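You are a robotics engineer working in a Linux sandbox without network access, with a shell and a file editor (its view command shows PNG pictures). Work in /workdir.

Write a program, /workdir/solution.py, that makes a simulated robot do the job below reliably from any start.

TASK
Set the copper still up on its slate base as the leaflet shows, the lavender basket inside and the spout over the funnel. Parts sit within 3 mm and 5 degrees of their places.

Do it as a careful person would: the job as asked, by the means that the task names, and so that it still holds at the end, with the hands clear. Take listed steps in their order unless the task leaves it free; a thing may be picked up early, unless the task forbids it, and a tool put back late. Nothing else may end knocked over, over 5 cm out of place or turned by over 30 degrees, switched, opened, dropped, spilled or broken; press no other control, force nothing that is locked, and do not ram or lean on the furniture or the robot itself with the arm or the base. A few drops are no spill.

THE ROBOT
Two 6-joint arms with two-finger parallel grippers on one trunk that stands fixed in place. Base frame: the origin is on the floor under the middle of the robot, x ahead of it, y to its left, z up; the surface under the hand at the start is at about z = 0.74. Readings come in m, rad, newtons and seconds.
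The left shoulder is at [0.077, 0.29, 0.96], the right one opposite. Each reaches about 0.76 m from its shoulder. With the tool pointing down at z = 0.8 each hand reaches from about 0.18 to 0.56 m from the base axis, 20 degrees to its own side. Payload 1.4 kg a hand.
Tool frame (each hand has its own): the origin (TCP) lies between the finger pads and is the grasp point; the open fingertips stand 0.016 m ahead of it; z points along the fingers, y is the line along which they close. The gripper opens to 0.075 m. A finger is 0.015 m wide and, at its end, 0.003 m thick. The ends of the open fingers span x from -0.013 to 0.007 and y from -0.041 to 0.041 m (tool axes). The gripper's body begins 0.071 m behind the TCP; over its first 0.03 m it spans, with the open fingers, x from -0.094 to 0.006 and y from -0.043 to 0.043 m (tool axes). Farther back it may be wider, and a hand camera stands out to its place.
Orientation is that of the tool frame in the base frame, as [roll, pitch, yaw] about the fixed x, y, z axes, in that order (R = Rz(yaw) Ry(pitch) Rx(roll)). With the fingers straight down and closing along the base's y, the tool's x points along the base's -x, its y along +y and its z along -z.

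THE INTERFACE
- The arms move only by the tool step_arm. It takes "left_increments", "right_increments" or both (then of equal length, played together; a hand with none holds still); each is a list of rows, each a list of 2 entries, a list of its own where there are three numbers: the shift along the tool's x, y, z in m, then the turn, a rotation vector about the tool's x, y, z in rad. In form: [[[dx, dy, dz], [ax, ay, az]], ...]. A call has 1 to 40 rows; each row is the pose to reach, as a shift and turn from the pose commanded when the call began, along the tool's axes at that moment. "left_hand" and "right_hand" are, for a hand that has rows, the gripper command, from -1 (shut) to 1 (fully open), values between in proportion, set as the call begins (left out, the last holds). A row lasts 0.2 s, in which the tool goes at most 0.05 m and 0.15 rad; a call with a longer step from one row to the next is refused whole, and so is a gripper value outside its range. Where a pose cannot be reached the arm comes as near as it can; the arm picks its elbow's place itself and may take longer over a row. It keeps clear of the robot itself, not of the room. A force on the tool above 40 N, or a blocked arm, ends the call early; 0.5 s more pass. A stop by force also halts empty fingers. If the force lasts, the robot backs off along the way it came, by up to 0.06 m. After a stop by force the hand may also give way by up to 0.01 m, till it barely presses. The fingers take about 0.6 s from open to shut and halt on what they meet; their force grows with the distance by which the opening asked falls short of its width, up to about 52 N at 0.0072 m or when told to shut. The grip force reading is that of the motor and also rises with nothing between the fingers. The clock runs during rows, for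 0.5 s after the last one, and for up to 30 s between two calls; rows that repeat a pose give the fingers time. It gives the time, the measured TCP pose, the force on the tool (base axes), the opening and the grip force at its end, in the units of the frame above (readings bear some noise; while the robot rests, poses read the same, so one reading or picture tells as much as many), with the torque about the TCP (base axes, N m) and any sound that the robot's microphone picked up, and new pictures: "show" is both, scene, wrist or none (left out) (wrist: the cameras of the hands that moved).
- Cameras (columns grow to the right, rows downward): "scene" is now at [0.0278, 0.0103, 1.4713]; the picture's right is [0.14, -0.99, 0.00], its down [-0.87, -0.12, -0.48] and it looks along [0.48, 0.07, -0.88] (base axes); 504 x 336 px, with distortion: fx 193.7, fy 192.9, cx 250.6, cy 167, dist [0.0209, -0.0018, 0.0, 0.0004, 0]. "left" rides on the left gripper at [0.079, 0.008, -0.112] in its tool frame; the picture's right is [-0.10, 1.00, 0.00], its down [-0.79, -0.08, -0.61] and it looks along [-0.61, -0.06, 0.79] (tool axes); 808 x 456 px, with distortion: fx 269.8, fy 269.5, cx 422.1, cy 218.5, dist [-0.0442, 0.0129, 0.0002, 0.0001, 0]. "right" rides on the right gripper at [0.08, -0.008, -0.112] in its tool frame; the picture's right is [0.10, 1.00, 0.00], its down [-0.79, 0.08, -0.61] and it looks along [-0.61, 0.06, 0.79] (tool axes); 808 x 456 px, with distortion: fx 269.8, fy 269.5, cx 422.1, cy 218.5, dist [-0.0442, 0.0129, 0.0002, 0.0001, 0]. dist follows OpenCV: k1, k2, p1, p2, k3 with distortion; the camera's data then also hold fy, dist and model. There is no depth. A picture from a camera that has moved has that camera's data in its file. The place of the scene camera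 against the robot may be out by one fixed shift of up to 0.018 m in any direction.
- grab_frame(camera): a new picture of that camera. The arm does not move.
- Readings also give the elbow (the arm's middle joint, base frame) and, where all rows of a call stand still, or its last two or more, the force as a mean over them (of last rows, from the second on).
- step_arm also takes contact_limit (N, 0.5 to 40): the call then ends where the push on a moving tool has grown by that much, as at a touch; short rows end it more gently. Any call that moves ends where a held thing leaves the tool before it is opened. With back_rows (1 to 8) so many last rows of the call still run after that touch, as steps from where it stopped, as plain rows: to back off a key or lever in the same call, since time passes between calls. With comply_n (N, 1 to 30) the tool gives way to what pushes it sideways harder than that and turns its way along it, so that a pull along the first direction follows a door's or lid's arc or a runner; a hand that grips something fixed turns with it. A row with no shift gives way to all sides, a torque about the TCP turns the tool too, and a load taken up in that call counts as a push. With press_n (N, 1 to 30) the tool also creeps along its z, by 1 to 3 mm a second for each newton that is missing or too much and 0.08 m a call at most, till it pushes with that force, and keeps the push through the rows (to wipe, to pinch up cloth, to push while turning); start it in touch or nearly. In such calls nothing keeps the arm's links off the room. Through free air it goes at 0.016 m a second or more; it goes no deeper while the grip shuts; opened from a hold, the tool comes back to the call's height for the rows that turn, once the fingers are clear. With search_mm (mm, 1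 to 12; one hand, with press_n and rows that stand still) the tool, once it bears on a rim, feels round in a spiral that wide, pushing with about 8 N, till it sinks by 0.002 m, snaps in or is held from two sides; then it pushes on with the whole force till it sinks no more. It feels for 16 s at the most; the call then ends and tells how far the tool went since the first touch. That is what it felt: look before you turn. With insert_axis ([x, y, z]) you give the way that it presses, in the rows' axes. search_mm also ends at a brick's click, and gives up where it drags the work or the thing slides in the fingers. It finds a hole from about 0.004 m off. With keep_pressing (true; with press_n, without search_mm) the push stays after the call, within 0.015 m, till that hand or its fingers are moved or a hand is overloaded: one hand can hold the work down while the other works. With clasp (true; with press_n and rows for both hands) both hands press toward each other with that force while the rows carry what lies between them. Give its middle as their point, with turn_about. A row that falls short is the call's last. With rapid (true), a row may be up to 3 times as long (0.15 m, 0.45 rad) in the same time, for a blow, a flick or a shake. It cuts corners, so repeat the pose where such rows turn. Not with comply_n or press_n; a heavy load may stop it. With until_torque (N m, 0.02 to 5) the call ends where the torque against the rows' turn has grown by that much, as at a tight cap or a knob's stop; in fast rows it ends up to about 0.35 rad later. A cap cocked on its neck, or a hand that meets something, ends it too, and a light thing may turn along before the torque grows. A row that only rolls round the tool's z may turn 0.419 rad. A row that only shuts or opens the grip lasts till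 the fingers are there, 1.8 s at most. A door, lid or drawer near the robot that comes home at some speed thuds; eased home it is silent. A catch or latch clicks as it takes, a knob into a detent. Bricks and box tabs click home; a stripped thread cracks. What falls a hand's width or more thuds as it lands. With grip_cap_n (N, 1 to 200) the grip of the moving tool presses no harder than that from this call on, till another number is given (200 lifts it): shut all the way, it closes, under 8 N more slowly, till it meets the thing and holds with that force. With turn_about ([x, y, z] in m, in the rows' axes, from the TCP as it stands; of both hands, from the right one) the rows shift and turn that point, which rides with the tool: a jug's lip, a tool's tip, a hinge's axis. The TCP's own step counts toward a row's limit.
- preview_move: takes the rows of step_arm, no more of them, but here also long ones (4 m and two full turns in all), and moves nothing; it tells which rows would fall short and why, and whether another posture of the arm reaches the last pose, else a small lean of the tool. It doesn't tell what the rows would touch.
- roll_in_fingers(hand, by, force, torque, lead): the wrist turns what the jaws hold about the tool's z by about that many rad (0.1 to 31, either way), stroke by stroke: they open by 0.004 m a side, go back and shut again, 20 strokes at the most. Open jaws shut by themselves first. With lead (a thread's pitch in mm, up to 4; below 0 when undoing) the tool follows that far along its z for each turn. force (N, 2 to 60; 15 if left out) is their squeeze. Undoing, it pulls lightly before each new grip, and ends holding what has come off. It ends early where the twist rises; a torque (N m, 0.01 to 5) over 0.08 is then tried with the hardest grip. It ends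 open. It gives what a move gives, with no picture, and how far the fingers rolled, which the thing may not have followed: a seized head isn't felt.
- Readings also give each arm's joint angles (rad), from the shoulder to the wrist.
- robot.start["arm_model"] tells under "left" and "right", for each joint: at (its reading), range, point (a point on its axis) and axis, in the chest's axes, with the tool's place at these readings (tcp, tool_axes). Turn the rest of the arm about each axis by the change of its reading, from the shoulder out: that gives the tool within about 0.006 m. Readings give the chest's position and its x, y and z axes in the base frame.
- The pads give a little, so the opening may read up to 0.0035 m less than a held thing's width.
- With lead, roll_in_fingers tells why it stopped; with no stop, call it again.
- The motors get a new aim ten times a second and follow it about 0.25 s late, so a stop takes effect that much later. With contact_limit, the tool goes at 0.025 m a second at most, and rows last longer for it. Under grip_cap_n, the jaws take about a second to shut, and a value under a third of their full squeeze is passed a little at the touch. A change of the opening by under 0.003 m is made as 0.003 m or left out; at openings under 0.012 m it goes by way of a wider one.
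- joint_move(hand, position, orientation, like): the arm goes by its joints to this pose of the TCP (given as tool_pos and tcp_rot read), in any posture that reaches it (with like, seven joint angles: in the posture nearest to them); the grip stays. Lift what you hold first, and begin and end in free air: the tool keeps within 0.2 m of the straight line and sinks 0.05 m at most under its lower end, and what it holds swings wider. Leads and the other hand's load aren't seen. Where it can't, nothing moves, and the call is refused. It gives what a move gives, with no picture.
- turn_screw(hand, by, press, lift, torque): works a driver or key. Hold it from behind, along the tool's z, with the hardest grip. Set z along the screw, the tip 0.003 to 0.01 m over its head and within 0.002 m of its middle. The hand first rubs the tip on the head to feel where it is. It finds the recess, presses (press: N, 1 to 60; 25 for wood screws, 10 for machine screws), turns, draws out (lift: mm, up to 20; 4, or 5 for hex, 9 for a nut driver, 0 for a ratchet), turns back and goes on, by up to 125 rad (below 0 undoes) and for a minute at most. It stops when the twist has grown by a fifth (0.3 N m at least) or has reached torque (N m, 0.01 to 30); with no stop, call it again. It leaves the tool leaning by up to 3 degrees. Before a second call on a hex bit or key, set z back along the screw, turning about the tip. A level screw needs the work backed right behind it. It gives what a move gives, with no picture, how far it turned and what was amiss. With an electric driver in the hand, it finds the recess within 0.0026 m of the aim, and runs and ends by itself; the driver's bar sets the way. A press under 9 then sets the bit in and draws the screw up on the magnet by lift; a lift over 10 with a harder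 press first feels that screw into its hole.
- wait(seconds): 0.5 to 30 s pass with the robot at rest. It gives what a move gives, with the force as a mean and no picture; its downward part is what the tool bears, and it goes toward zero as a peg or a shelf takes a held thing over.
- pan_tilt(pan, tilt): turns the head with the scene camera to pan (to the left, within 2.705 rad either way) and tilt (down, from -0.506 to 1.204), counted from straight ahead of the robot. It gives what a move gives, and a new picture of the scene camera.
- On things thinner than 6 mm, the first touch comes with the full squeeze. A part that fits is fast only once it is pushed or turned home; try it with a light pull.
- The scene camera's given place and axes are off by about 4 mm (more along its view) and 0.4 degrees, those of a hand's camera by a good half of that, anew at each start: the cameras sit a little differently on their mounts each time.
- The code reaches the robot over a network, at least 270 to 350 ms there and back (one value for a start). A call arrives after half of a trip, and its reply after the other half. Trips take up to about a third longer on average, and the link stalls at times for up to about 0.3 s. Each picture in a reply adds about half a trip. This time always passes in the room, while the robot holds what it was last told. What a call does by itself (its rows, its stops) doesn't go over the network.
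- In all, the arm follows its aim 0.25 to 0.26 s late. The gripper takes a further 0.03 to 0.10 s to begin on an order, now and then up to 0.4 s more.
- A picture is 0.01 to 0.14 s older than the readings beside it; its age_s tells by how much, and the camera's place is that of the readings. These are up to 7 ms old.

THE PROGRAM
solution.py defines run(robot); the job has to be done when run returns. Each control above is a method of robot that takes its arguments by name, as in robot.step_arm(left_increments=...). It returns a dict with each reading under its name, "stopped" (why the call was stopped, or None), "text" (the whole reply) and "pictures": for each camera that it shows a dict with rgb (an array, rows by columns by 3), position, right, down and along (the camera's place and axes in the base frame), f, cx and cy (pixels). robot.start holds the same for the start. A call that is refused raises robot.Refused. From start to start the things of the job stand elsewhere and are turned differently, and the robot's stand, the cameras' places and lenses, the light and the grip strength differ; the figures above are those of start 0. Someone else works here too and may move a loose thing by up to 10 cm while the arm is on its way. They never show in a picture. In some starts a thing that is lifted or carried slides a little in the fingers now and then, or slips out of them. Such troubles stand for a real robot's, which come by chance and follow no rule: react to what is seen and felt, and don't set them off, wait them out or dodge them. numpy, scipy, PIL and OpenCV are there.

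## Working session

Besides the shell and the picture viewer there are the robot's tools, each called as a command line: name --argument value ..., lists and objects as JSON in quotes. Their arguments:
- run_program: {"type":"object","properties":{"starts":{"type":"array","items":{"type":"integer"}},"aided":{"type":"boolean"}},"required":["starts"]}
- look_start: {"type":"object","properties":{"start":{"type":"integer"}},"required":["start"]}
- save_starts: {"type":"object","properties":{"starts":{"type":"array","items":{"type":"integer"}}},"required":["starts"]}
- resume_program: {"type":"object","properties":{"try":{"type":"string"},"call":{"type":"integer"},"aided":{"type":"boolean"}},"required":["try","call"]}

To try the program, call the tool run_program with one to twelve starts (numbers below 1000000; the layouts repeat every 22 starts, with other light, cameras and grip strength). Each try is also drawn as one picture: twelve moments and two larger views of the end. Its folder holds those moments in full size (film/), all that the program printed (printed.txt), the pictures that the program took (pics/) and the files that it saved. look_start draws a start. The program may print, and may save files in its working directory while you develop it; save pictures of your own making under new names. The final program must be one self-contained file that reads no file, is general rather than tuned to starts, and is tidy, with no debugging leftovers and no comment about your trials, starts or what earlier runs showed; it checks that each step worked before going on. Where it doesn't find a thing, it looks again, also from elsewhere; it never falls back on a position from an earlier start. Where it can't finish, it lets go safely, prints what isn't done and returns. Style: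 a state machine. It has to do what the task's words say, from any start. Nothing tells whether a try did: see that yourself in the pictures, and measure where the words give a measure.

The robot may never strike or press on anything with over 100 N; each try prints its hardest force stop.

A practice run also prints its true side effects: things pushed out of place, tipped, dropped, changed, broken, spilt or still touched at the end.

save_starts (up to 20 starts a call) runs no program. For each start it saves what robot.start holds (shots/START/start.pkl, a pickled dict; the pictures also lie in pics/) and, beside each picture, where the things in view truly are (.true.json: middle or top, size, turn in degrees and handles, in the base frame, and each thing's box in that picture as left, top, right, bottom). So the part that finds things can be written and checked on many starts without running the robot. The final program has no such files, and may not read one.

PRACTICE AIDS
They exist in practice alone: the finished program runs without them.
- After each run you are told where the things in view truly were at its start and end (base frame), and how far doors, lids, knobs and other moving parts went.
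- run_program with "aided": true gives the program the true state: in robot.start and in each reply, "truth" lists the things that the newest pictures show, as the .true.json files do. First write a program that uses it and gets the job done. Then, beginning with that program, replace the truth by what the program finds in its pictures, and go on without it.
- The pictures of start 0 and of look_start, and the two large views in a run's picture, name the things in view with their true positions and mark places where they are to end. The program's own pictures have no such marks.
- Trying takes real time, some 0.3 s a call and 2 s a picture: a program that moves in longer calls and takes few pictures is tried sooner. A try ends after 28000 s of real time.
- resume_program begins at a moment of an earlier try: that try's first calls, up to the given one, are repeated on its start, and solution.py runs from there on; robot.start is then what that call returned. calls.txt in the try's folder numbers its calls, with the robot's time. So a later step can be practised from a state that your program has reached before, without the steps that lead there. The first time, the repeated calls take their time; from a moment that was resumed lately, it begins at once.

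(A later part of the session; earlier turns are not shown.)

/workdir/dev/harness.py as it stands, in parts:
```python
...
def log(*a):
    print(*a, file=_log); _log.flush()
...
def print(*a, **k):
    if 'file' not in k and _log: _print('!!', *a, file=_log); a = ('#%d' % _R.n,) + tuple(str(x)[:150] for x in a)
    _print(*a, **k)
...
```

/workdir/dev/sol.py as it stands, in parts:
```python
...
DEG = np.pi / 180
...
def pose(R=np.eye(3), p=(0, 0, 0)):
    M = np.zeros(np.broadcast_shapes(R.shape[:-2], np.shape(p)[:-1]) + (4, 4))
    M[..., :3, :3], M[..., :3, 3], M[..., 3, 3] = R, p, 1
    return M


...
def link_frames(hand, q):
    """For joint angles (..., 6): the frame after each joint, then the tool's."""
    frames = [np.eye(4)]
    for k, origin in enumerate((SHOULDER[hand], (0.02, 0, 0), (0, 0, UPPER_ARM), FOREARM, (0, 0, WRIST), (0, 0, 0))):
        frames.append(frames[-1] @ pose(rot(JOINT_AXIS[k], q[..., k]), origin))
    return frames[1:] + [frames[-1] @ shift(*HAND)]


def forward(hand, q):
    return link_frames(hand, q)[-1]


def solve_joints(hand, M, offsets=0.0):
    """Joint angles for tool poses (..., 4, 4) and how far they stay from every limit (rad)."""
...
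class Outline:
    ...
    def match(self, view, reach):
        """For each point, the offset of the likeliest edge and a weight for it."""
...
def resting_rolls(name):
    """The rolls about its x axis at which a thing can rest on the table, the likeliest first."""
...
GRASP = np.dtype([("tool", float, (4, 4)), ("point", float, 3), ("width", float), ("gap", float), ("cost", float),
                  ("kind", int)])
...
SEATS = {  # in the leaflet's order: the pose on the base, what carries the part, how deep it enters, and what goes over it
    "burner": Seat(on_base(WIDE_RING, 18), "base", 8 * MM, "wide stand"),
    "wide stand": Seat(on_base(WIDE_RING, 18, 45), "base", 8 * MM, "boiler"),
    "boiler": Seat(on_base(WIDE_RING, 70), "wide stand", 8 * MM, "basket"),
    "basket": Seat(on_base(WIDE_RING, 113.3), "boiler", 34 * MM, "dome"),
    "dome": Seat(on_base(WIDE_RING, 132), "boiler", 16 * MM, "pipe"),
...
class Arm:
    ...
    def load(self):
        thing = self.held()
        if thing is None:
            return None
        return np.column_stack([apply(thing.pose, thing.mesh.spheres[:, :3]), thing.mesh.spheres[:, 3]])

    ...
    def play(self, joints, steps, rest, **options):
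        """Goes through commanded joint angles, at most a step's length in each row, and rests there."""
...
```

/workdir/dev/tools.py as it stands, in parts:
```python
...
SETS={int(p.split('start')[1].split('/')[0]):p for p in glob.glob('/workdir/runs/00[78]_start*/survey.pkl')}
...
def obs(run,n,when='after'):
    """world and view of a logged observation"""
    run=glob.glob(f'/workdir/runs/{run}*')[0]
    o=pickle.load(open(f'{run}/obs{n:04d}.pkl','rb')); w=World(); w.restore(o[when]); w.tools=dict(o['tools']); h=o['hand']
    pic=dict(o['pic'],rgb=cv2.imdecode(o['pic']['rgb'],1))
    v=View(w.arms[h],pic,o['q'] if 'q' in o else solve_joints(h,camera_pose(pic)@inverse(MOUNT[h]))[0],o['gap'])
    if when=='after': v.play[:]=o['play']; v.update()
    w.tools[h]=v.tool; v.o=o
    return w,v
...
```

run_program --starts '[1,2,3,6,13,17,21,11]' --aided true

```text
start 1: the program ran to its end; ended at 1832 s after 363 calls; force stops 0; side effects: st funnel on the floor; picture: runs/013_start1/film.png
truly, at the start (base frame, m): slate still base middle [0.349, -0.001, 0.753], turned 117.0 degrees; spirit burner middle [0.304, 0.238, 0.762], turned -112.0 degrees; wide iron stand middle [0.367, 0.354, 0.77], turned 86.0 degrees; copper boiler middle [0.585, 0.331, 0.778], turned 120.0 degrees; lavender basket middle [0.444, 0.218, 0.769], turned -2.0 degrees; onion dome middle [0.542, 0.178, 0.781], turned -86.0 degrees; small glass flask middle [0.362, -0.314, 0.768], turned 178.0 degrees; enamel funnel middle [0.238, -0.253, 0.757], turned 169.0 degrees; tall iron stand middle [0.266, -0.352, 0.785], turned -89.0 degrees; cooling pot middle [0.486, -0.338, 0.785], turned 3.0 degrees; swan neck pipe middle [0.485, -0.222, 0.786], turned 180.0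 degrees; thermometer middle [0.458, -0.261, 0.749], turned 79.0 degrees; drilled oak block middle [0.418, -0.222, 0.762], turned -180.0 degrees
truly, at the end (base frame, m): slate still base middle [0.349, -0.001, 0.753], turned 117.0 degrees; spirit burner middle [0.391, -0.084, 0.78], turned -147.0 degrees; wide iron stand middle [0.391, -0.084, 0.788], turned 27.0 degrees; copper boiler middle [0.391, -0.084, 0.848], turned 70.0 degrees; onion dome middle [0.391, -0.084, 0.913], turned -122.0 degrees; small glass flask middle [0.295, 0.106, 0.786], turned -142.0 degrees; tall iron stand middle [0.251, -0.363, 0.785], turned -102.0 degrees; cooling pot middle [0.491, -0.331, 0.785], turned 3.0 degrees; swan neck pipe middle [0.485, -0.222, 0.786], turned 180.0 degrees; thermometer middle [0.458, -0.261, 0.749], turned 79.0 degrees; address label middle [0.31, 0.51, 0.815], turned -90.0 degrees; label feeder middle [0.336, 0.51, 0.777], turned -90.0 degrees; drilled oak block middle [0.418, -0.222, 0.762], turned -180.0 degrees; brown carton right bottom flap middle [0.288, 0.7, 0.744], turned to -0.0 degrees (shut 90.0, open 0.0); brown carton back bottom flap middle [0.284, 0.735, 0.751], turned to 0.0 degrees (shut 90.0, open 0.0); brown carton right wall middle [0.373, 0.7, 0.744], turned to 2.0 degrees (shut 90.0, open 0.0)
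truly, parts that move: brown carton right top flap turns from 90 (shut) to 0 (open) degrees: -0 at the start, -0 to -0 on the way, -0 at the end; brown carton right bottom flap turns from 90 (shut) to 0 (open) degrees: -0 at the start, -0 to -0 on the way, -0 at the end; brown carton right wall turns from 90 (shut) to 0 (open) degrees: 2 at the start, 2 to 2 on the way, 2 at the end; brown carton back bottom flap turns from 90 (shut) to 0 (open) degrees: 0 at the start, 0 to 0 on the way, 0 at the end; brown carton back wall turns from 90 (shut) to 0 (open) degrees: 178 at the start, 178 to 178 on the way, 178 at the end; brown carton back top flap turns from 90 (shut) to 0 (open) degrees: 0 at the start, 0 to 0 on the way, 0 at the end
#125 funnel: it does not sit in its place
#145 funnel: the funnel is nowhere to be seen
#168 funnel: the funnel is nowhere to be seen
#203 funnel: the pipe is nowhere to be seen
#223 funnel: the pipe is nowhere to be seen
#246 funnel: the pipe is nowhere to be seen
#271 funnel: the pipe is nowhere to be seen
#292 funnel: the pipe is nowhere to be seen
#331 funnel: the funnel is nowhere to be seen
#352 funnel: the funnel is nowhere to be seen
#361 funnel: the right arm finds no free way
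#362 Not done: wide stand, basket, flask, funnel, tall stand, pot, pipe, thermometer
TRUE over 2.6mm/3deg: funn(152,-196,-804|0,57) tall(-326,252,-18|-39,0) pot(-399,39,-100|-114,0) pipe(-198,-83,-170|63,0) ther(-188,21,-263|0,96)

start 2: the program ran to its end; ended at 197 s after 52 calls; force stops 0; side effects: none; picture: runs/013_start2/film.png
truly, at the start (base frame, m): slate still base middle [0.461, 0.097, 0.753], turned 176.0 degrees; spirit burner middle [0.431, 0.246, 0.762], turned 106.0 degrees; wide iron stand middle [0.344, 0.465, 0.77], turned 113.0 degrees; copper boiler middle [0.569, 0.44, 0.778], turned 174.0 degrees; lavender basket middle [0.406, 0.339, 0.769], turned -51.0 degrees; onion dome middle [0.555, 0.286, 0.781], turned -48.0 degrees; small glass flask middle [0.489, -0.21, 0.768], turned -86.0 degrees; enamel funnel middle [0.293, -0.068, 0.757], turned -118.0 degrees; tall iron stand middle [0.364, -0.168, 0.785], turned -91.0 degrees; cooling pot middle [0.601, -0.166, 0.785], turned -15.0 degrees; swan neck pipe middle [0.538, -0.053, 0.786], turned -177.0 degrees; thermometer middle [0.277, -0.217, 0.749], turned 17.0 degrees; address label middle [0.36, 0.66, 0.815], turned -90.0 degrees; drilled oak block middle [0.471, -0.057, 0.762], turned -177.0 degrees; label feeder middle [0.386, 0.66, 0.777], turned -90.0 degrees; brown carton right bottom flap middle [0.338, 0.85, 0.744], turned to -0.0 degrees (shut 90.0, open 0.0)
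truly, at the end (base frame, m): slate still base middle [0.461, 0.097, 0.753], turned 176.0 degrees; spirit burner middle [0.553, 0.09, 0.78], turned 89.0 degrees; wide iron stand middle [0.412, 0.45, 0.77], turned 112.0 degrees; copper boiler middle [0.569, 0.44, 0.778], turned 174.0 degrees; lavender basket middle [0.406, 0.339, 0.769], turned -51.0 degrees; onion dome middle [0.555, 0.286, 0.781], turned -48.0 degrees; small glass flask middle [0.489, -0.21, 0.768], turned -86.0 degrees; enamel funnel middle [0.293, -0.068, 0.757], turned -118.0 degrees; tall iron stand middle [0.364, -0.168, 0.785], turned -91.0 degrees; cooling pot middle [0.601, -0.166, 0.785], turned -15.0 degrees; swan neck pipe middle [0.538, -0.053, 0.786], turned -177.0 degrees; thermometer middle [0.277, -0.217, 0.749], turned 17.0 degrees; address label middle [0.36, 0.66, 0.815], turned -90.0 degrees; label feeder middle [0.386, 0.66, 0.777], turned -90.0 degrees; drilled oak block middle [0.471, -0.057, 0.762], turned -177.0 degrees
truly, parts that move: brown carton right bottom flap turns from 90 (shut) to 0 (open) degrees: -0 at the start, -0 to -0 on the way, -0 at the end; brown carton back wall turns from 90 (shut) to 0 (open) degrees: 178 at the start, 178 to 178 on the way, 178 at the end; brown carton right top flap turns from 90 (shut) to 0 (open) degrees: -0 at the start, -0 to -0 on the way, -0 at the end
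#36 wide stand: things are not as they were
#41 wide stand: no grasp is within reach
#42 wide stand: no grasp is within reach
#43 wide stand: no grasp is within reach
#44 wide stand: no grasp is within reach
#45 wide stand: no grasp is within reach
#46 wide stand: no grasp is within reach
#47 wide stand: no grasp is within reach
#48 wide stand: no grasp is within reach
#49 wide stand: no grasp is within reach
#50 wide stand: no grasp is within reach
#51 Not done: wide stand, boiler, basket, dome, flask, funnel, tall stand, pot, pipe, thermometer
TRUE over 2.6mm/3deg: wide(166,-349,-18|26,0) boil(9,-350,-70|0,0) bask(165,-238,-113|0,0) dome(12,-195,-132|0,0) flas(-169,304,-18|0,0) funn(36,176,-60|0,0) tall(31,271,-18|3,0) pot(-189,249,-100|169,0) pipe(-64,136,-170|7,0) ther(254,326,-263|0,96)

start 3: the program ran to its end; ended at 192 s after 52 calls; force stops 0; side effects: none; picture: runs/013_start3/film.png
truly, at the start (base frame, m): slate still base middle [0.369, 0.082, 0.753], turned -90.0 degrees; spirit burner middle [0.226, 0.191, 0.762], turned -162.0 degrees; wide iron stand middle [0.323, 0.45, 0.77], turned 80.0 degrees; copper boiler middle [0.485, 0.519, 0.778], turned 14.0 degrees; lavender basket middle [0.46, 0.325, 0.769], turned 145.0 degrees; onion dome middle [0.339, 0.32, 0.781], turned 103.0 degrees; small glass flask middle [0.374, -0.258, 0.768], turned -1.0 degrees; enamel funnel middle [0.235, 0.109, 0.757], turned 126.0 degrees; tall iron stand middle [0.211, -0.245, 0.785], turned -75.0 degrees; cooling pot middle [0.486, -0.233, 0.785], turned -148.0 degrees; swan neck pipe middle [0.435, -0.122, 0.786], turned 180.0 degrees; thermometer middle [0.307, -0.191, 0.749], turned -81.0 degrees; drilled oak block middle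 [0.368, -0.122, 0.762], turned -180.0 degrees; leaflet middle [0.673, 0.108, 0.873], turned -89.0 degrees
truly, at the end (base frame, m): slate still base middle [0.369, 0.082, 0.753], turned -90.0 degrees; spirit burner middle [0.37, 0.174, 0.78], turned -148.0 degrees; wide iron stand middle [0.248, 0.456, 0.77], turned 82.0 degrees; copper boiler middle [0.485, 0.519, 0.778], turned 14.0 degrees; lavender basket middle [0.46, 0.325, 0.769], turned 145.0 degrees; onion dome middle [0.339, 0.32, 0.781], turned 103.0 degrees; small glass flask middle [0.374, -0.258, 0.768], turned -1.0 degrees; enamel funnel middle [0.235, 0.109, 0.757], turned 126.0 degrees; tall iron stand middle [0.211, -0.245, 0.785], turned -75.0 degrees; cooling pot middle [0.486, -0.233, 0.785], turned -148.0 degrees; swan neck pipe middle [0.435, -0.122, 0.786], turned 180.0 degrees; thermometer middle [0.307, -0.191, 0.749], turned -81.0 degrees; address label middle [0.26, 0.61, 0.815], turned -90.0 degrees; label feeder middle [0.286, 0.61, 0.777], turned -90.0 degrees; drilled oak block middle [0.368, -0.122, 0.762], turned -180.0 degrees; brown carton right bottom flap middle [0.238, 0.8, 0.744], turned to -0.0 degrees (shut 90.0, open 0.0)
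truly, parts that move: brown carton right bottom flap turns from 90 (shut) to 0 (open) degrees: -0 at the start, -0 to -0 on the way, -0 at the end; brown carton right top flap turns from 90 (shut) to 0 (open) degrees: -0 at the start, -0 to -0 on the way, -0 at the end; brown carton right wall turns from 90 (shut) to 0 (open) degrees: 2 at the start, 2 to 2 on the way, 2 at the end; brown carton back wall turns from 90 (shut) to 0 (open) degrees: 178 at the start, 178 to 178 on the way, 178 at the end; brown carton back bottom flap turns from 90 (shut) to 0 (open) degrees: 0 at the start, 0 to 0 on the way, 0 at the end
#36 wide stand: things are not as they were
#41 wide stand: no grasp is within reach
#42 wide stand: no grasp is within reach
#43 wide stand: no grasp is within reach
#44 wide stand: no grasp is within reach
#45 wide stand: no grasp is within reach
#46 wide stand: no grasp is within reach
#47 wide stand: no grasp is within reach
#48 wide stand: no grasp is within reach
#49 wide stand: no grasp is within reach
#50 wide stand: no grasp is within reach
#51 Not done: wide stand, boiler, basket, dome, flask, funnel, tall stand, pot, pipe, thermometer
TRUE over 2.6mm/3deg: wide(-281,-121,-18|-8,0) boil(-344,116,-70|0,0) bask(-150,91,-113|0,0) dome(-145,-30,-132|0,0) flas(220,5,-18|0,0) funn(-147,-134,-60|0,0) tall(279,-158,-18|15,0) pot(258,132,-100|-58,0) pipe(297,136,-170|-90,0) ther(366,-62,-263|0,96)

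start 6: the program ran to its end; ended at 651 s after 241 calls; force stops 1, the hardest at 40 N; side effects: none; picture: runs/013_start6/film.png
truly, at the start (base frame, m): slate still base middle [0.455, -0.102, 0.753], turned -90.0 degrees; spirit burner middle [0.336, -0.104, 0.762], turned -117.0 degrees; wide iron stand middle [0.414, 0.238, 0.77], turned -74.0 degrees; copper boiler middle [0.645, 0.233, 0.778], turned -41.0 degrees; lavender basket middle [0.475, 0.121, 0.769], turned 15.0 degrees; onion dome middle [0.596, 0.037, 0.781], turned -84.0 degrees; small glass flask middle [0.458, -0.415, 0.768], turned -118.0 degrees; enamel funnel middle [0.338, -0.205, 0.757], turned 10.0 degrees; tall iron stand middle [0.358, -0.451, 0.785], turned 1.0 degrees; cooling pot middle [0.622, -0.465, 0.785], turned 109.0 degrees; swan neck pipe middle [0.629, -0.181, 0.75], turned 81.0 degrees; thermometer middle [0.564, -0.192, 0.749], turned -5.0 degrees; address label middle [0.36, 0.41, 0.815], turned -90.0 degrees; label feeder middle [0.386, 0.41, 0.777], turned -90.0 degrees; drilled oak block middle [0.468, -0.322, 0.762], turned -180.0 degrees; brown carton right bottom flap middle [0.338, 0.6, 0.744], turned to -0.0 degrees (shut 90.0, open 0.0)
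truly, at the end (base frame, m): slate still base middle [0.455, -0.102, 0.753], turned -90.0 degrees; spirit burner middle [0.455, -0.01, 0.78], turned -116.0 degrees; wide iron stand middle [0.459, 0.012, 0.793], turned -102.0 degrees; copper boiler middle [0.461, 0.02, 0.853], turned -82.0 degrees; onion dome middle [0.462, 0.026, 0.918], turned 35.0 degrees; small glass flask middle [0.456, -0.222, 0.786], turned -103.0 degrees; enamel funnel middle [0.457, -0.222, 0.817], turned 11.0 degrees; tall iron stand middle [0.587, -0.138, 0.781], turned -100.0 degrees; cooling pot middle [0.671, -0.198, 0.773], turned -102.0 degrees; swan neck pipe middle [0.332, 0.21, 0.75], turned 150.0 degrees; thermometer middle [0.569, -0.197, 0.749], turned -3.0 degrees; address label middle [0.36, 0.41, 0.815], turned -90.0 degrees; label feeder middle [0.386, 0.41, 0.777], turned -90.0 degrees; brown carton right bottom flap middle [0.338, 0.6, 0.744], turned to -0.0 degrees (shut 90.0, open 0.0); brown carton back bottom flap middle [0.334, 0.635, 0.751], turned to 0.0 degrees (shut 90.0, open 0.0); drilled oak block middle [0.468, -0.322, 0.762], turned -180.0 degrees
truly, parts that move: brown carton right bottom flap turns from 90 (shut) to 0 (open) degrees: -0 at the start, -0 to -0 on the way, -0 at the end; brown carton back bottom flap turns from 90 (shut) to 0 (open) degrees: 0 at the start, 0 to 0 on the way, 0 at the end; brown carton right top flap turns from 90 (shut) to 0 (open) degrees: -0 at the start, -0 to -0 on the way, -0 at the end; brown carton right wall turns from 90 (shut) to 0 (open) degrees: 2 at the start, 2 to 2 on the way, 2 at the end; brown carton back top flap turns from 90 (shut) to 0 (open) degrees: 0 at the start, 0 to 0 on the way, 0 at the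 end
#80 dome: the left arm was stopped: stopped in row 4 (left hand): the held thing left the tool; the commanded pose is now the measured one
#205 pipe: the left arm was stopped: stopped in row 34 (left hand): the force on the tool passed its limit at 40 N (the readings are from after the stop); 
#209 pipe: things are not as they were
#212 pipe: things are not as they were
#215 pipe: things are not as they were
#218 pipe: things are not as they were
#221 pipe: things are not as they were
#224 pipe: things are not as they were
#227 pipe: things are not as they were
#230 pipe: things are not as they were
#233 pipe: things are not as they were
#236 pipe: things are not as they were
#240 Not done: dome, pipe, thermometer
TRUE over 2.6mm/3deg: wide(-21,4,5|-12,6) boil(-29,6,5|0,6) bask(-32,6,5|0,6) dome(-35,7,5|0,6) tall(-11,132,-22|-10,90) pot(32,220,-112|-12,90) pipe(-184,-62,-206|-120,91) ther(188,114,-263|0,96)

start 13: the program ran to its end; ended at 589 s after 212 calls; force stops 0; side effects: none; picture: runs/013_start13/film.png
truly, at the start (base frame, m): slate still base middle [0.455, 0.048, 0.753], turned -90.0 degrees; spirit burner middle [0.583, 0.463, 0.762], turned -101.0 degrees; wide iron stand middle [0.382, 0.414, 0.77], turned -18.0 degrees; copper boiler middle [0.569, 0.329, 0.778], turned -61.0 degrees; lavender basket middle [0.314, 0.244, 0.769], turned 22.0 degrees; onion dome middle [0.589, 0.076, 0.781], turned -80.0 degrees; small glass flask middle [0.423, -0.313, 0.768], turned -102.0 degrees; enamel funnel middle [0.315, -0.128, 0.753], turned -30.0 degrees; tall iron stand middle [0.309, -0.272, 0.785], turned 75.0 degrees; cooling pot middle [0.604, -0.332, 0.785], turned -3.0 degrees; swan neck pipe middle [0.57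, -0.158, 0.759], turned 80.0 degrees; thermometer middle [0.582, -0.045, 0.749], turned -40.0 degrees; address label middle [0.36, 0.56, 0.815], turned -90.0 degrees; drilled oak block middle [0.467, -0.172, 0.762], turned -180.0 degrees; label feeder middle [0.386, 0.56, 0.777], turned -90.0 degrees; brown carton right bottom flap middle [0.338, 0.75, 0.744], turned to -0.0 degrees (shut 90.0, open 0.0)
truly, at the end (base frame, m): slate still base middle [0.455, 0.048, 0.753], turned -90.0 degrees; spirit burner middle [0.456, 0.139, 0.78], turned -105.0 degrees; wide iron stand middle [0.455, 0.14, 0.788], turned -90.0 degrees; copper boiler middle [0.455, 0.139, 0.848], turned -76.0 degrees; onion dome middle [0.456, 0.139, 0.913], turned -81.0 degrees; small glass flask middle [0.455, -0.071, 0.786], turned -90.0 degrees; enamel funnel middle [0.456, -0.072, 0.817], turned -76.0 degrees; tall iron stand middle [0.456, 0.0, 0.803], turned 90.0 degrees; cooling pot middle [0.456, -0.017, 0.885], turned -93.0 degrees; swan neck pipe middle [0.456, 0.07, 0.956], turned -89.0 degrees; thermometer middle [0.582, -0.045, 0.749], turned -40.0 degrees; address label middle [0.36, 0.56, 0.815], turned -90.0 degrees; label feeder middle [0.386, 0.56, 0.777], turned -90.0 degrees; drilled oak block middle [0.467, -0.172, 0.762], turned -180.0 degrees; brown carton back bottom flap middle [0.334, 0.785, 0.751], turned to 0.0 degrees (shut 90.0, open 0.0)
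truly, parts that move: brown carton right bottom flap turns from 90 (shut) to 0 (open) degrees: -0 at the start, -0 to -0 on the way, -0 at the end; brown carton right top flap turns from 90 (shut) to 0 (open) degrees: -0 at the start, -0 to -0 on the way, -0 at the end; brown carton right wall turns from 90 (shut) to 0 (open) degrees: 2 at the start, 2 to 2 on the way, 2 at the end; brown carton back bottom flap turns from 90 (shut) to 0 (open) degrees: 0 at the start, 0 to 0 on the way, 0 at the end; brown carton back top flap turns from 90 (shut) to 0 (open) degrees: 0 at the start, 0 to 0 on the way, 0 at the end
#28 burner: the left arm was stopped: stopped in row 8 (left hand): the held thing left the tool; the commanded pose is now the measured one
#105 flask: things are not as they were
#196 thermometer: no grasp is within reach
#198 thermometer: no grasp is within reach
#202 thermometer: no grasp is within reach
#203 thermometer: no grasp is within reach
#204 thermometer: no grasp is within reach
#205 thermometer: no grasp is within reach
#206 thermometer: no grasp is within reach
#207 thermometer: no grasp is within reach
#208 thermometer: no grasp is within reach
#209 thermometer: no grasp is within reach
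#210 thermometer: no grasp is within reach
#211 Not done: thermometer
TRUE over 2.6mm/3deg: ther(186,127,-263|0,96)

start 17: the program ran to its end; ended at 653 s after 259 calls; force stops 0; side effects: none; picture: runs/013_start17/film.png
truly, at the start (base frame, m): slate still base middle [0.416, 0.011, 0.753], turned -88.0 degrees; spirit burner middle [0.288, 0.207, 0.762], turned -180.0 degrees; wide iron stand middle [0.318, 0.362, 0.77], turned 25.0 degrees; copper boiler middle [0.495, 0.264, 0.778], turned 11.0 degrees; lavender basket middle [0.357, 0.244, 0.769], turned -89.0 degrees; onion dome middle [0.559, -0.04, 0.781], turned -176.0 degrees; small glass flask middle [0.463, -0.352, 0.768], turned 29.0 degrees; enamel funnel middle [0.304, -0.025, 0.757], turned -178.0 degrees; tall iron stand middle [0.3, -0.337, 0.785], turned -97.0 degrees; cooling pot middle [0.583, -0.339, 0.785], turned -98.0 degrees; swan neck pipe middle [0.465, -0.197, 0.777], turned 173.0 degrees; thermometer middle [0.236, 0.06, 0.749], turned -55.0 degrees; drilled oak block middle [0.431, -0.225, 0.762], turned 179.0 degrees; leaflet middle [0.726, 0.008, 0.873], turned -92.0 degrees; address label middle [0.31, 0.51, 0.815], turned -90.0 degrees
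truly, at the end (base frame, m): slate still base middle [0.416, 0.01, 0.753], turned -88.0 degrees; spirit burner middle [0.413, 0.102, 0.78], turned 168.0 degrees; wide iron stand middle [0.414, 0.101, 0.788], turned 2.0 degrees; copper boiler middle [0.415, 0.101, 0.848], turned -17.0 degrees; onion dome middle [0.415, 0.102, 0.914], turned -158.0 degrees; small glass flask middle [0.419, -0.109, 0.786], turned 61.0 degrees; enamel funnel middle [0.419, -0.11, 0.817], turned 153.0 degrees; tall iron stand middle [0.418, -0.036, 0.803], turned -90.0 degrees; cooling pot middle [0.42, -0.053, 0.885], turned -91.0 degrees; swan neck pipe middle [0.417, 0.033, 0.956], turned -88.0 degrees; thermometer middle [0.249, 0.043, 0.749], turned 80.0 degrees; address label middle [0.31, 0.51, 0.815], turned -90.0 degrees; label feeder middle [0.336, 0.51, 0.777], turned -90.0 degrees; drilled oak block middle [0.431, -0.225, 0.762], turned 179.0 degrees; brown carton right bottom flap middle [0.288, 0.7, 0.744], turned to -0.0 degrees (shut 90.0, open 0.0); brown carton back bottom flap middle [0.284, 0.735, 0.751], turned to 0.0 degrees (shut 90.0, open 0.0)
truly, parts that move: brown carton back bottom flap turns from 90 (shut) to 0 (open) degrees: 0 at the start, 0 to 0 on the way, 0 at the end; brown carton back wall turns from 90 (shut) to 0 (open) degrees: 178 at the start, 178 to 178 on the way, 178 at the end; brown carton right bottom flap turns from 90 (shut) to 0 (open) degrees: -0 at the start, -0 to -0 on the way, -0 at the end; brown carton right top flap turns from 90 (shut) to 0 (open) degrees: -0 at the start, -0 to -0 on the way, -0 at the end; brown carton right wall turns from 90 (shut) to 0 (open) degrees: 2 at the start, 2 to 2 on the way, 2 at the end
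#76 basket: it does not sit in its place
#176 thermometer: things are not as they were
#182 thermometer: things are not as they were
#185 thermometer: things are not as they were
#199 thermometer: it stays 13 mm above its seat
#208 thermometer: it stays 11 mm above its seat
#218 thermometer: it stays 11 mm above its seat
#225 thermometer: it stays 11 mm above its seat
#236 thermometer: it stays 11 mm above its seat
#243 thermometer: the left arm was stopped: stopped in row 3 (left hand): the held thing left the tool; the commanded pose is now the measured one
#249 thermometer: things are not as they were
#257 thermometer: the fingers met something
#258 Not done: thermometer
TRUE over 2.6mm/3deg: boil(2,2,-0|0,0) pot(-2,3,0|-3,0) ther(54,-166,-263|0,96)

start 21: the program ran to its end; ended at 551 s after 200 calls; force stops 0; side effects: none; picture: runs/013_start21/film.png
truly, at the start (base frame, m): slate still base middle [0.512, 0.06, 0.753], turned -91.0 degrees; spirit burner middle [0.431, 0.279, 0.762], turned 22.0 degrees; wide iron stand middle [0.454, 0.409, 0.77], turned 9.0 degrees; copper boiler middle [0.637, 0.411, 0.778], turned -16.0 degrees; lavender basket middle [0.365, 0.192, 0.769], turned 42.0 degrees; onion dome middle [0.648, 0.277, 0.781], turned 86.0 degrees; small glass flask middle [0.551, -0.293, 0.768], turned 37.0 degrees; enamel funnel middle [0.401, 0.005, 0.757], turned 94.0 degrees; tall iron stand middle [0.396, -0.278, 0.785], turned -94.0 degrees; cooling pot middle [0.751, -0.257, 0.785], turned -86.0 degrees; swan neck pipe middle [0.655, 0.051, 0.75], turned 92.0 degrees; thermometer middle [0.364, -0.099, 0.749], turned -96.0 degrees; address label middle [0.41, 0.56, 0.815], turned -90.0 degrees; label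 feeder middle [0.436, 0.56, 0.777], turned -90.0 degrees; drilled oak block middle [0.518, -0.172, 0.762], turned -180.0 degrees; brown carton right bottom flap middle [0.388, 0.75, 0.744], turned to -0.0 degrees (shut 90.0, open 0.0)
truly, at the end (base frame, m): slate still base middle [0.512, 0.06, 0.753], turned -91.0 degrees; spirit burner middle [0.513, 0.152, 0.78], turned 5.0 degrees; wide iron stand middle [0.513, 0.152, 0.788], turned -1.0 degrees; copper boiler middle [0.513, 0.152, 0.848], turned -47.0 degrees; onion dome middle [0.513, 0.151, 0.913], turned 69.0 degrees; small glass flask middle [0.511, -0.058, 0.786], turned 35.0 degrees; enamel funnel middle [0.511, -0.059, 0.817], turned 77.0 degrees; tall iron stand middle [0.512, 0.014, 0.803], turned -90.0 degrees; cooling pot middle [0.512, -0.004, 0.885], turned -91.0 degrees; swan neck pipe middle [0.662, 0.051, 0.75], turned 92.0 degrees; thermometer middle [0.364, -0.099, 0.749], turned -96.0 degrees; address label middle [0.41, 0.56, 0.815], turned -90.0 degrees; label feeder middle [0.436, 0.56, 0.777], turned -90.0 degrees; drilled oak block middle [0.518, -0.172, 0.762], turned -180.0 degrees
truly, parts that move: brown carton right bottom flap turns from 90 (shut) to 0 (open) degrees: -0 at the start, -0 to -0 on the way, -0 at the end; brown carton right wall turns from 90 (shut) to 0 (open) degrees: 2 at the start, 2 to 2 on the way, 2 at the end; brown carton back bottom flap turns from 90 (shut) to 0 (open) degrees: 0 at the start, 0 to 0 on the way, 0 at the end; brown carton back wall turns from 90 (shut) to 0 (open) degrees: 178 at the start, 178 to 178 on the way, 178 at the end; brown carton back top flap turns from 90 (shut) to 0 (open) degrees: 0 at the start, 0 to 0 on the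 way, 0 at the end
#55 pipe: the fingers met something
#63 pipe: the fingers met something
#172 pot: it does not sit in its place
#189 pipe: no grasp is within reach
#190 pipe: no grasp is within reach
#192 pipe: no grasp is within reach
#193 pipe: no grasp is within reach
#194 pipe: no grasp is within reach
#195 pipe: no grasp is within reach
#196 pipe: no grasp is within reach
#197 pipe: no grasp is within reach
#198 pipe: no grasp is within reach
#199 Not done: pipe, thermometer
TRUE over 2.6mm/3deg: pipe(169,154,-206|-177,91) ther(254,-145,-263|0,96)

start 11: the program ran to its end; ended at 747 s after 297 calls; force stops 0; side effects: none; picture: runs/013_start11/film.png
truly, at the start (base frame, m): slate still base middle [0.405, 0.148, 0.753], turned -90.0 degrees; spirit burner middle [0.528, 0.208, 0.762], turned 1.0 degrees; wide iron stand middle [0.341, 0.423, 0.77], turned -118.0 degrees; copper boiler middle [0.522, 0.417, 0.778], turned 135.0 degrees; lavender basket middle [0.455, 0.548, 0.769], turned 178.0 degrees; onion dome middle [0.279, 0.235, 0.781], turned 3.0 degrees; small glass flask middle [0.396, -0.166, 0.768], turned 88.0 degrees; enamel funnel middle [0.294, 0.096, 0.757], turned 148.0 degrees; tall iron stand middle [0.28, -0.179, 0.785], turned -71.0 degrees; cooling pot middle [0.541, -0.214, 0.785], turned 36.0 degrees; swan neck pipe middle [0.574, -0.047, 0.75], turned -64.0 degrees; thermometer middle [0.353, -0.133, 0.749], turned -49.0 degrees; drilled oak block middle [0.422, -0.08, 0.762], turned -179.0 degrees
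truly, at the end (base frame, m): slate still base middle [0.405, 0.147, 0.753], turned -90.0 degrees; spirit burner middle [0.406, 0.24, 0.78], turned 1.0 degrees; wide iron stand middle [0.406, 0.239, 0.788], turned 180.0 degrees; copper boiler middle [0.407, 0.239, 0.848], turned 105.0 degrees; onion dome middle [0.407, 0.24, 0.913], turned 18.0 degrees; small glass flask middle [0.405, 0.029, 0.786], turned 117.0 degrees; enamel funnel middle [0.406, 0.028, 0.817], turned 163.0 degrees; tall iron stand middle [0.406, 0.099, 0.803], turned 0.0 degrees; cooling pot middle [0.406, 0.083, 0.885], turned -90.0 degrees; swan neck pipe middle [0.406, 0.17, 0.956], turned -91.0 degrees; thermometer middle [0.407, 0.241, 1.012], turned -173.0 degrees; address label middle [0.31, 0.66, 0.815], turned -90.0 degrees; label feeder middle [0.336, 0.66, 0.777], turned -90.0 degrees; drilled oak block middle [0.421, -0.08, 0.762], turned -179.0 degrees
truly, parts that move: brown carton right top flap turns from 90 (shut) to 0 (open) degrees: -0 at the start, -0 to -0 on the way, -0 at the end; brown carton right wall turns from 90 (shut) to 0 (open) degrees: 2 at the start, 2 to 2 on the way, 2 at the end; brown carton right bottom flap turns from 90 (shut) to 0 (open) degrees: -0 at the start, -0 to -0 on the way, -0 at the end; brown carton back wall turns from 90 (shut) to 0 (open) degrees: 178 at the start, 178 to 178 on the way, 178 at the end; brown carton back bottom flap turns from 90 (shut) to 0 (open) degrees: 0 at the start, 0 to 0 on the way, 0 at the end
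#27 burner: the fingers met something
#75 basket: things are not as they were
#80 basket: things are not as they were
#83 basket: things are not as they were
#86 basket: things are not as they were
#90 basket: things are not as they were
#97 basket: the fingers met something
#104 basket: the fingers met something
#187 pot: things are not as they were
#198 pot: the fingers met something
#206 pot: the fingers met something
#210 pot: things are not as they were
#296 The still is set up.
TRUE over 2.6mm/3deg:
```

```bash
cd /workdir; ./lg 013_start2 | cut -c1-900; cat > tmp/t.py <<'E'
from tools import *
for r in ('013_start2','013_start3'):
    w,v=obs(r,42); print(w.things['wide stand'].pose.round(3))
for n in SEATS: print(n,np.round(np.array(resting_rolls(n))/DEG))
E
./py tmp/t.py; ./lg 013_start1 116 128
```

```text
SURVEY the still #0 t=0 ; TAKE_STOCK the still #20 t=68 ; 
APPROACH burner #20 t=68 left seat cost 3.1 lean 20/20; #21 burne 0.93/81 d0.1; #22 burne 0.99/100 d0.0; #26 burne 0.99/97 d1.1; #34 burne 0.99/81 d0.6; SITS [0.7 0.9 0.4] tilt 0.2 yaw 164.8; 
APPROACH wide stand #34 t=129 left seat cost 1.3 lean 10/10; #35 wide  0.95/411 d0.1; #36 wide  0.08/504 d0.0 ['wide stand']; !! wide stand: things are not as they were; RECOVER wide stand #36 t=137 ; #39  ['wide stand']; #40  ['wide stand']; #41 wide  0.91/447 d0.2; !! wide stand: no grasp is within reach; RECOVER wide stand #41 t=160 ; #42 wide  0.88/419 d0.2; !! wide stand: no grasp is within reach; RECOVER wide stand #42 t=163 ; #43 wide  0.88/483 d0.0; !! wide stand: no grasp is within reach; RECOVER wide stand #43 t=168 ; #44 wide  0.90/445 d0.1; !! wide stand: no grasp is within reach; RECOVER wide stand #44 t=172 ; #45 wide  0.94/466 d0.1; !! wide stand: no grasp is within reach; RECOVER wide stand #45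 t=175 ; #46 wide  0.90/427 d0.0; !! wide stand: no grasp is within reach; RECOVER wide stand #46 t=178 ; #47 wide  0.95/470 d0.1; !! wide stand: no grasp is within reach; RECOVER w
   #116 r rows 4 lag(mrad) [ -22  153 -218  128   18  -14] F [-1 -2 -1] gap 40.5
      miss [-13.5 -11.1   8.9] 2.9deg
   #117 r rows 4 lag(mrad) [ -22  155 -223  133   16  -15] F [-2 -2  0] gap 40.5
      miss [-13.3 -11.1   8.8] 3.0deg
   #118 r rows 4 lag(mrad) [ -22  156 -226  137   18  -13] F [-2 -2  1] gap 40.5
      miss [-13.7 -10.7   8.4] 3.2deg
   #119 r rows 4 lag(mrad) [ -21  153 -219  129   18  -12] F [-1 -2  0] gap 40.5
      miss [-13.7 -11.3   8.6] 2.9deg
   #120 r rows 8 lag(mrad) [ -20  142 -205  122   21  -13] F [-1 -2  0] gap 40.5
      miss [-12.8 -10.9   7.7] 2.6deg
   #121 r rows 6 lag(mrad) [ -19  140 -205  124   18  -16] F [0 1 0] gap 40.5
      miss [-13.9  -9.8   8.2] 2.9deg
RELEASE funnel #121 t=343 real 479 
   #122 r rows 1 lag(mrad) [ -19  119 -170  105   17  -11] F [3 6 0] gap 40.5
   #123 r rows 1 lag(mrad) [ -19  119 -171  108   17  -13] F [1 2 1] gap 58.3
   #124 r rows 12 lag(mrad) [ -20  149 -197  100   11  -19] F [ 0  0 -1] gap 58.3
      miss [-18.1 -16.7   8. ] 3.4deg
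   OBS #124 flask 0.55/22 d1.0|funne 0.66/74 d20.2 play [ 0.8 -0.1  0.   0.8 -0.8 -0.1] missing [] 0.5s
CHECK funnel #124 t=349 real 485 
   SITS [-14.4   2.8  -2.5] tilt 9.7 yaw -27.6
   #125 r rows 15 lag(mrad) [-43  73 -91  88 -36 -24] F [ 0 -1  3] gap 58.3
      miss [travel] 17.2
!! RESYNC #125 17.2
   OBS #125 funne 0.10/63 d0.1 play [-0.1  0.   0.2  0.2  0.2 -0.6] missing ['funnel'] 0.3s
!! funnel: it does not sit in its place
RECOVER funnel #125 t=354 real 490 
   #126 r rows 1 lag(mrad) [ 6  1 -5  9  9  0] F [0 0 2] gap 58.3
   #127 r rows 1 lag(mrad) [ 5  2 -4  8  9  1] F [0 0 3] gap 58.3
PLAN funnel #127 t=356 real 492 
   #128 r rows 7 lag(mrad) [  2  -4 -11   6  15   3] F [-1 -2  0] gap 58.3
      miss [travel] 4.6
!! RESYNC #128 4.6
   OBS #128  play [ 1.4  0.3  0.6  0.5 -0.8 -1.2] missing ['funnel'] 0.2sTraceback (most recent call last):
  File "/workdir/tmp/t.py", line 3, in <module>
    w,v=obs(r,42); print(w.things['wide stand'].pose.round(3))
        ~~~^^^^^^
  File "/workdir/dev/tools.py", line 78, in obs
    o=pickle.load(open(f'{run}/obs{n:04d}.pkl','rb')); w=World(); w.restore(o[when]); w.tools=dict(o['tools']); h=o['hand']
                  ~~~~^^^^^^^^^^^^^^^^^^^^^^^^^^^^^^
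FileNotFoundError: [Errno 2] No such file or directory: '/workdir/runs/013_start21/obs0042.pkl'
```

```bash
cd /workdir; sed -i "s|run=glob.glob(f'/workdir/runs/{run}\*')\[0\]|run=run_dir(run)|" dev/tools.py; cat > lg <<'E'
#!/bin/bash
# ./lg RUN [from to] : condensed log
f=/workdir/runs/$1/log.txt
if [ -z "$2" ]; then grep -v "rows\|miss \[" $f | grep -v "^PLAN\|^GRASP\|^LIFT\|^CARRY\|^LOWER\|^RELEASE\|^CHECK\|^RECOVER" | sed 's/ play.*missing//; s/ \[\] / /; s/ real [0-9]*//; s/ t=[0-9]*//; s/ [0-9.]*s$//' | awk '/^APPROACH/{printf "\n"} {gsub(/^ +/,""); gsub(/OBS /,""); gsub(/APPROACH /,""); printf "%s; ",$0}'; echo
else awk -v a=$2 -v b=$3 '{if(match($0,/#[0-9]+/)) n=substr($0,RSTART+1,RLENGTH-1)+0} n>=a&&n<=b' $f | sed 's/ play.*missing//; s/lag(mrad)//; s/ real [0-9]*//; s/  */ /g' | awk '/^ miss/{printf "%s",$0; next} {printf "\n%s",$0}' | cut -c1-190; echo; fi
E
./py tmp/t.py; ./lg 013_start1 100 116; cat > tmp/t2.py <<'E'
from tools import *
C=pickle.load(open('/workdir/runs/013_start1/calls.pkl','rb'))
for c in C:
    if 104<c['n']<117:
        P=forward(c['h'],c['cmd']); m=solve_joints(c['h'],P)[1]
        print(c['n'],c['h'],'q',c['q'],'cmd',c['cmd'][-1],'minmargin %.2f'%m.min(),'min elbow %.2f'%c['cmd'][:,2].min(),P[-1,:3,3], 'elbow',link_frames(c['h'],c['q'])[2][:3,3],'wrist',link_frames(c['h'],c['q'])[4][:3,3])
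E
./py tmp/t2.py
```

```text
[[ 0.37  0.93 -0.    0.41]
 [ 0.93 -0.37  0.    0.46]
 [ 0.   -0.   -1.    0.8 ]
 [ 0.    0.    0.    1.  ]]
[[ 0.8   0.6  -0.    0.25]
 [ 0.6  -0.8   0.    0.46]
 [-0.   -0.   -1.    0.8 ]
 [ 0.    0.    0.    1.  ]]
burner [   0.   90.  136. -180.]
wide stand [   0.   90. -180.]
boiler [   0.  125. -180.]
basket [   0.   82.  135. -180.]
dome [   0.   77.  124. -180.]
flask [   0.   90.  113. -180.]
funnel [   0.   59. -180.]
tall stand [   0.   90. -180.]
pot [   0.   49.  -49.   90.  -90.  140. -140. -180.]
pipe [ 91. -91.]
thermometer [  95. -180.]

 #100 r rows 2 [ 1 8 -7 7 -1 2] F [-3 -6 0] gap 42.9 miss [-0.4 0.9 0.3] 0.2deg
 #101 r rows 2 [ 2 9 -17 11 -2 1] F [ -5 -10 0] gap 42.9 miss [-0.1 -1.9 -1.7] 0.2deg
 #102 r rows 2 [ 1 5 -12 9 -3 1] F [ 0 -1 0] gap 42.9 miss [0.1 0.4 0.1] 0.1deg
 #103 r rows 4 [ 0 10 -3 -3 -3 1] F [0 1 2] gap 42.9 miss [-0.1 0. 2.9] 0.1deg
 #104 r rows 2 [ -1 13 2 -11 -3 0] F [0 1 3] gap 42.9 miss [-0.3 0.1 5.8] 0.1deg
RELEASE flask #104 t=301 
 #105 r rows 1 [ 2 4 -6 0 1 2] F [0 0 0] gap 42.9
 #106 r rows 1 [ 1 3 -4 0 2 0] F [-1 -1 0] gap 61.8
 #107 r rows 9 [ 1 16 -23 15 0 1] F [-2 -7 0] gap 61.8 miss [ 0.5 -0.5 -0.2] 0.2deg
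 OBS #107 flask 0.82/83 d0.7 [] 0.2s
CHECK flask #107 t=306 
 SITS [-0.1 1. 0.5] tilt 0.2 yaw -75.0
PLAN funnel #107 t=306 
APPROACH funnel #107 t=306 right seat cost 1.4 lean 0/0
 #108 r rows 15 [ 4 -1 6 -5 -3 3] F [1 1 0] gap 57.8 miss [travel] 1.8
 OBS #108 funne 0.93/75 d0.1 [] 0.3s
 #109 r rows 7 [ 0 6 3 -7 -2 5] F [-1 1 1] gap 57.8 miss [-1. -0.6 -0. ] 0.3deg
 OBS #109 funne 0.99/101 d0.1 [] 0.4s
GRASP funnel #109 t=314 
 #110 r rows 5 [ 2 6 -1 2 0 2] F [0 0 1] gap 57.8 miss [-0.5 -0. -0.8] 0.2deg
 #111 r rows 1 [ 4 1 -1 1 2 2] F [0 0 0] gap 40.5
LIFT funnel #111 t=318 
 #112 r rows 4 [ 3 -3 -2 0 1 3] F [ 1 0 -1] gap 40.5 miss [0.5 0.3 0.9] 0.1deg
CARRY funnel #112 t=320 
 #113 r rows 24 [ 297 704 -1328 619 10 -884] F [ 0 -1 -1] gap 40.5 miss [travel] 289.3
!! RESYNC #113 289.3
 OBS #113 dome 0.67/15 d1.3|funne 0.93/85 d0.3 [] 0.4s
LOWER funnel #113 t=322 
 #114 r rows 33 [ -18 141 -215 127 17 -17] F [3 3 0] gap 40.5 miss [-17.4 -7.9 10.8] 3.6deg
 #115 r rows 4 [ -22 152 -217 129 24 -17] F [-1 -1 -1] gap 40.5 miss [-15.4 -9.8 8.4] 3.0deg
 #116 r rows 4 [ -22 153 -218 128 18 -14] F [-1 -2 -1] gap 40.5 miss [-13.5 -11.1 8.9] 2.9deg

105 right q [ 1.15  1.05  0.97  1.05  0.04 -0.64] cmd [ 1.16  1.05  0.97  1.05  0.05 -0.64] minmargin 0.48 min elbow 0.97 [0.28 0.12 0.8 ] elbow [ 0.16 -0.07  1.09] wrist [0.26 0.16 0.96]
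106 right q [ 1.15  1.05  0.97  1.05  0.04 -0.64] cmd [ 1.16  1.05  0.97  1.05  0.05 -0.64] minmargin 0.48 min elbow 0.97 [0.28 0.12 0.8 ] elbow [ 0.16 -0.07  1.09] wrist [0.26 0.16 0.96]
107 right q [ 1.15  1.02  0.64  1.41  0.04 -0.64] cmd [ 1.15  1.04  0.62  1.43  0.04 -0.64] minmargin 0.11 min elbow 0.62 [0.28 0.12 0.89] elbow [ 0.16 -0.08  1.1 ] wrist [0.26 0.16 1.06]
108 right q [ 0.49 -0.23  2.39  0.93  0.05 -0.86] cmd [ 0.49 -0.23  2.4   0.92  0.05 -0.86] minmargin 0.20 min elbow 0.82 [ 0.24 -0.25  0.89] elbow [ 0.02 -0.32  1.22] wrist [ 0.24 -0.21  1.06]
109 right q [ 0.49 -0.05  2.58  0.56  0.05 -0.85] cmd [ 0.49 -0.05  2.58  0.55  0.04 -0.84] minmargin 0.47 min elbow 2.44 [ 0.24 -0.25  0.82] elbow [ 0.07 -0.3   1.22] wrist [ 0.24 -0.21  0.98]
110 right q [ 0.5   0.1   2.65  0.34  0.04 -0.84] cmd [ 0.5   0.1   2.65  0.34  0.04 -0.84] minmargin 0.41 min elbow 2.60 [ 0.24 -0.25  0.78] elbow [ 0.1  -0.28  1.22] wrist [ 0.24 -0.2   0.95]
111 right q [ 0.49  0.1   2.65  0.34  0.04 -0.84] cmd [ 0.5   0.1   2.65  0.34  0.04 -0.84] minmargin 0.41 min elbow 2.65 [ 0.24 -0.25  0.78] elbow [ 0.1  -0.28  1.22] wrist [ 0.24 -0.21  0.94]
112 right q [ 0.49 -0.02  2.6   0.5   0.04 -0.84] cmd [ 0.49 -0.02  2.6   0.5   0.04 -0.84] minmargin 0.42 min elbow 2.60 [ 0.24 -0.25  0.81] elbow [ 0.07 -0.29  1.22] wrist [ 0.24 -0.21  0.97]
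113 right q [ 0.89  0.09  2.49  0.5   0.04 -0.77] cmd [ 1.19  0.79  1.16  1.12  0.05 -1.65] minmargin 0.41 min elbow 1.16 [0.29 0.12 0.87] elbow [ 0.09 -0.27  1.22] wrist [ 0.21 -0.12  0.97]
114 right q [ 1.2   0.66  1.36  1.01  0.02 -1.64] cmd [ 1.19  0.8   1.14  1.13  0.04 -1.66] minmargin 0.40 min elbow 1.14 [0.29 0.12 0.87] elbow [ 0.13 -0.13  1.17] wrist [0.22 0.11 1.04]
115 right q [ 1.2   0.67  1.36  1.    0.02 -1.64] cmd [ 1.18  0.83  1.14  1.13  0.04 -1.66] minmargin 0.40 min elbow 1.14 [0.29 0.12 0.86] elbow [ 0.13 -0.13  1.17] wrist [0.22 0.11 1.04]
116 right q [ 1.2   0.67  1.36  1.01  0.03 -1.65] cmd [ 1.18  0.83  1.14  1.13  0.04 -1.66] minmargin 0.40 min elbow 1.14 [0.29 0.12 0.86] elbow [ 0.13 -0.13  1.17] wrist [0.22 0.11 1.04]
```

```bash
cd /workdir; cat > tmp/t.py <<'E'
from tools import *
S=pickle.load(open(SETS[11],'rb')); r=S[12]['r']; print(list(r)); print(r['text'][:2500])
E
./py tmp/t.py; sed -n 111,115p runs/013_start1/calls.txt; grep -h "RESYNC" runs/013_*/log.txt | wc -l;  grep "RESYNC" runs/013_*/log.txt | awk '{printf "%s%s:%s ", substr($1,15,2),$3,$4}'
```

```text
['stopped', 'text', 'time_s', 'left_tool_pos', 'left_tcp_rot', 'left_force', 'left_mean force', 'left_ft_torque', 'left_finger_gap', 'left_grip_force', 'left_joint angles', 'left_elbow', 'right_tool_pos', 'right_tcp_rot', 'right_force', 'right_mean force', 'right_ft_torque', 'right_finger_gap', 'right_grip_force', 'right_joint angles', 'right_elbow', "right joints allow a turn about the tool's z of", 'chest position', 'chest axes', 'head pan, tilt', 'truth', 'pictures']
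time_s: 49.4
left_tool_pos: [0.2237, 0.4198, 1.0222]
left_tcp_rot: [3.14, -0.003, -2.619]
left_force: [1.1, 0.6, 1.3]
left_mean force: [0.72, 0.17, 0.53]
left_ft_torque: [0.03, 0.01, 0.03]
left_finger_gap: 0.075
left_grip_force: 0.0
left_joint angles: [-0.611, -0.082, 0.0, 1.737, 1.491, 1.573, -0.089]
left_elbow: [0.0589, 0.299, 1.223]
right_tool_pos: [0.4696, -0.0595, 0.936]
right_tcp_rot: [3.091, 0.173, 3.136]
right_force: [-7.9, -4.1, -4.4]
right_mean force: [-4.17, -2.22, -2.26]
right_ft_torque: [0.09, -0.12, 0.03]
right_finger_gap: 0.075
right_grip_force: 0.0
right_joint angles: [0.499, 0.883, 0.0, 0.717, 1.365, 1.609, 0.497]
right_elbow: [0.2569, -0.1929, 1.128]
right joints allow a turn about the tool's z of: [1.571, -2.618]
chest position: [-0.0001, 0.0, 0.96]
chest axes: [[1.0, 0.0, 0.0], [0.0, 1.0, 0.0], [0.0, 0.0, 1.0]]
head pan, tilt: [0.208, 1.1]
111 317.8 s step_arm
112 319.6 s step_arm
113 322.0 s step_arm
114 330.0 s step_arm
115 331.7 s step_arm
53
1/#113:289.3 1/#125:17.2 1/#128:4.6 1/#133:5.0 1/#143:5.6 1/#144:3.8 1/#145:5.3 1/#148:3.6 1/#163:3.6 1/#173:4.3 1/#176:58.4 1/#177:25.1 1/#180:4.8 1/#201:17.6 1/#202:4.4 1/#239:5.6 1/#242:4.3 1/#246:3.6 1/#300:5.9 1/#301:3.7 1/#302:6.7 1/#303:6.6 1/#338:6.1 11#22:4.8 11#52:4.2 11#75:25.4 11#78:29.6 11#80:7.9 11#83:24.6 11#86:3.8 11#89:8.8 11#93:3.8 11#100:7.9 11#107:24.5 11#114:3.9 11#124:3.9 11#186:25.5 11#192:27.0 11#202:41.1 11#210:5.6 11#213:10.3 11#251:5.1 11#260:3.6 13#139:3.7 13#145:3.8 17#179:14.2 17#185:15.8 21#111:7.2 21#119:7.5 21#163:3.8 21#192:4.2 6/#194:227.4 6/#240:6.4 
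```

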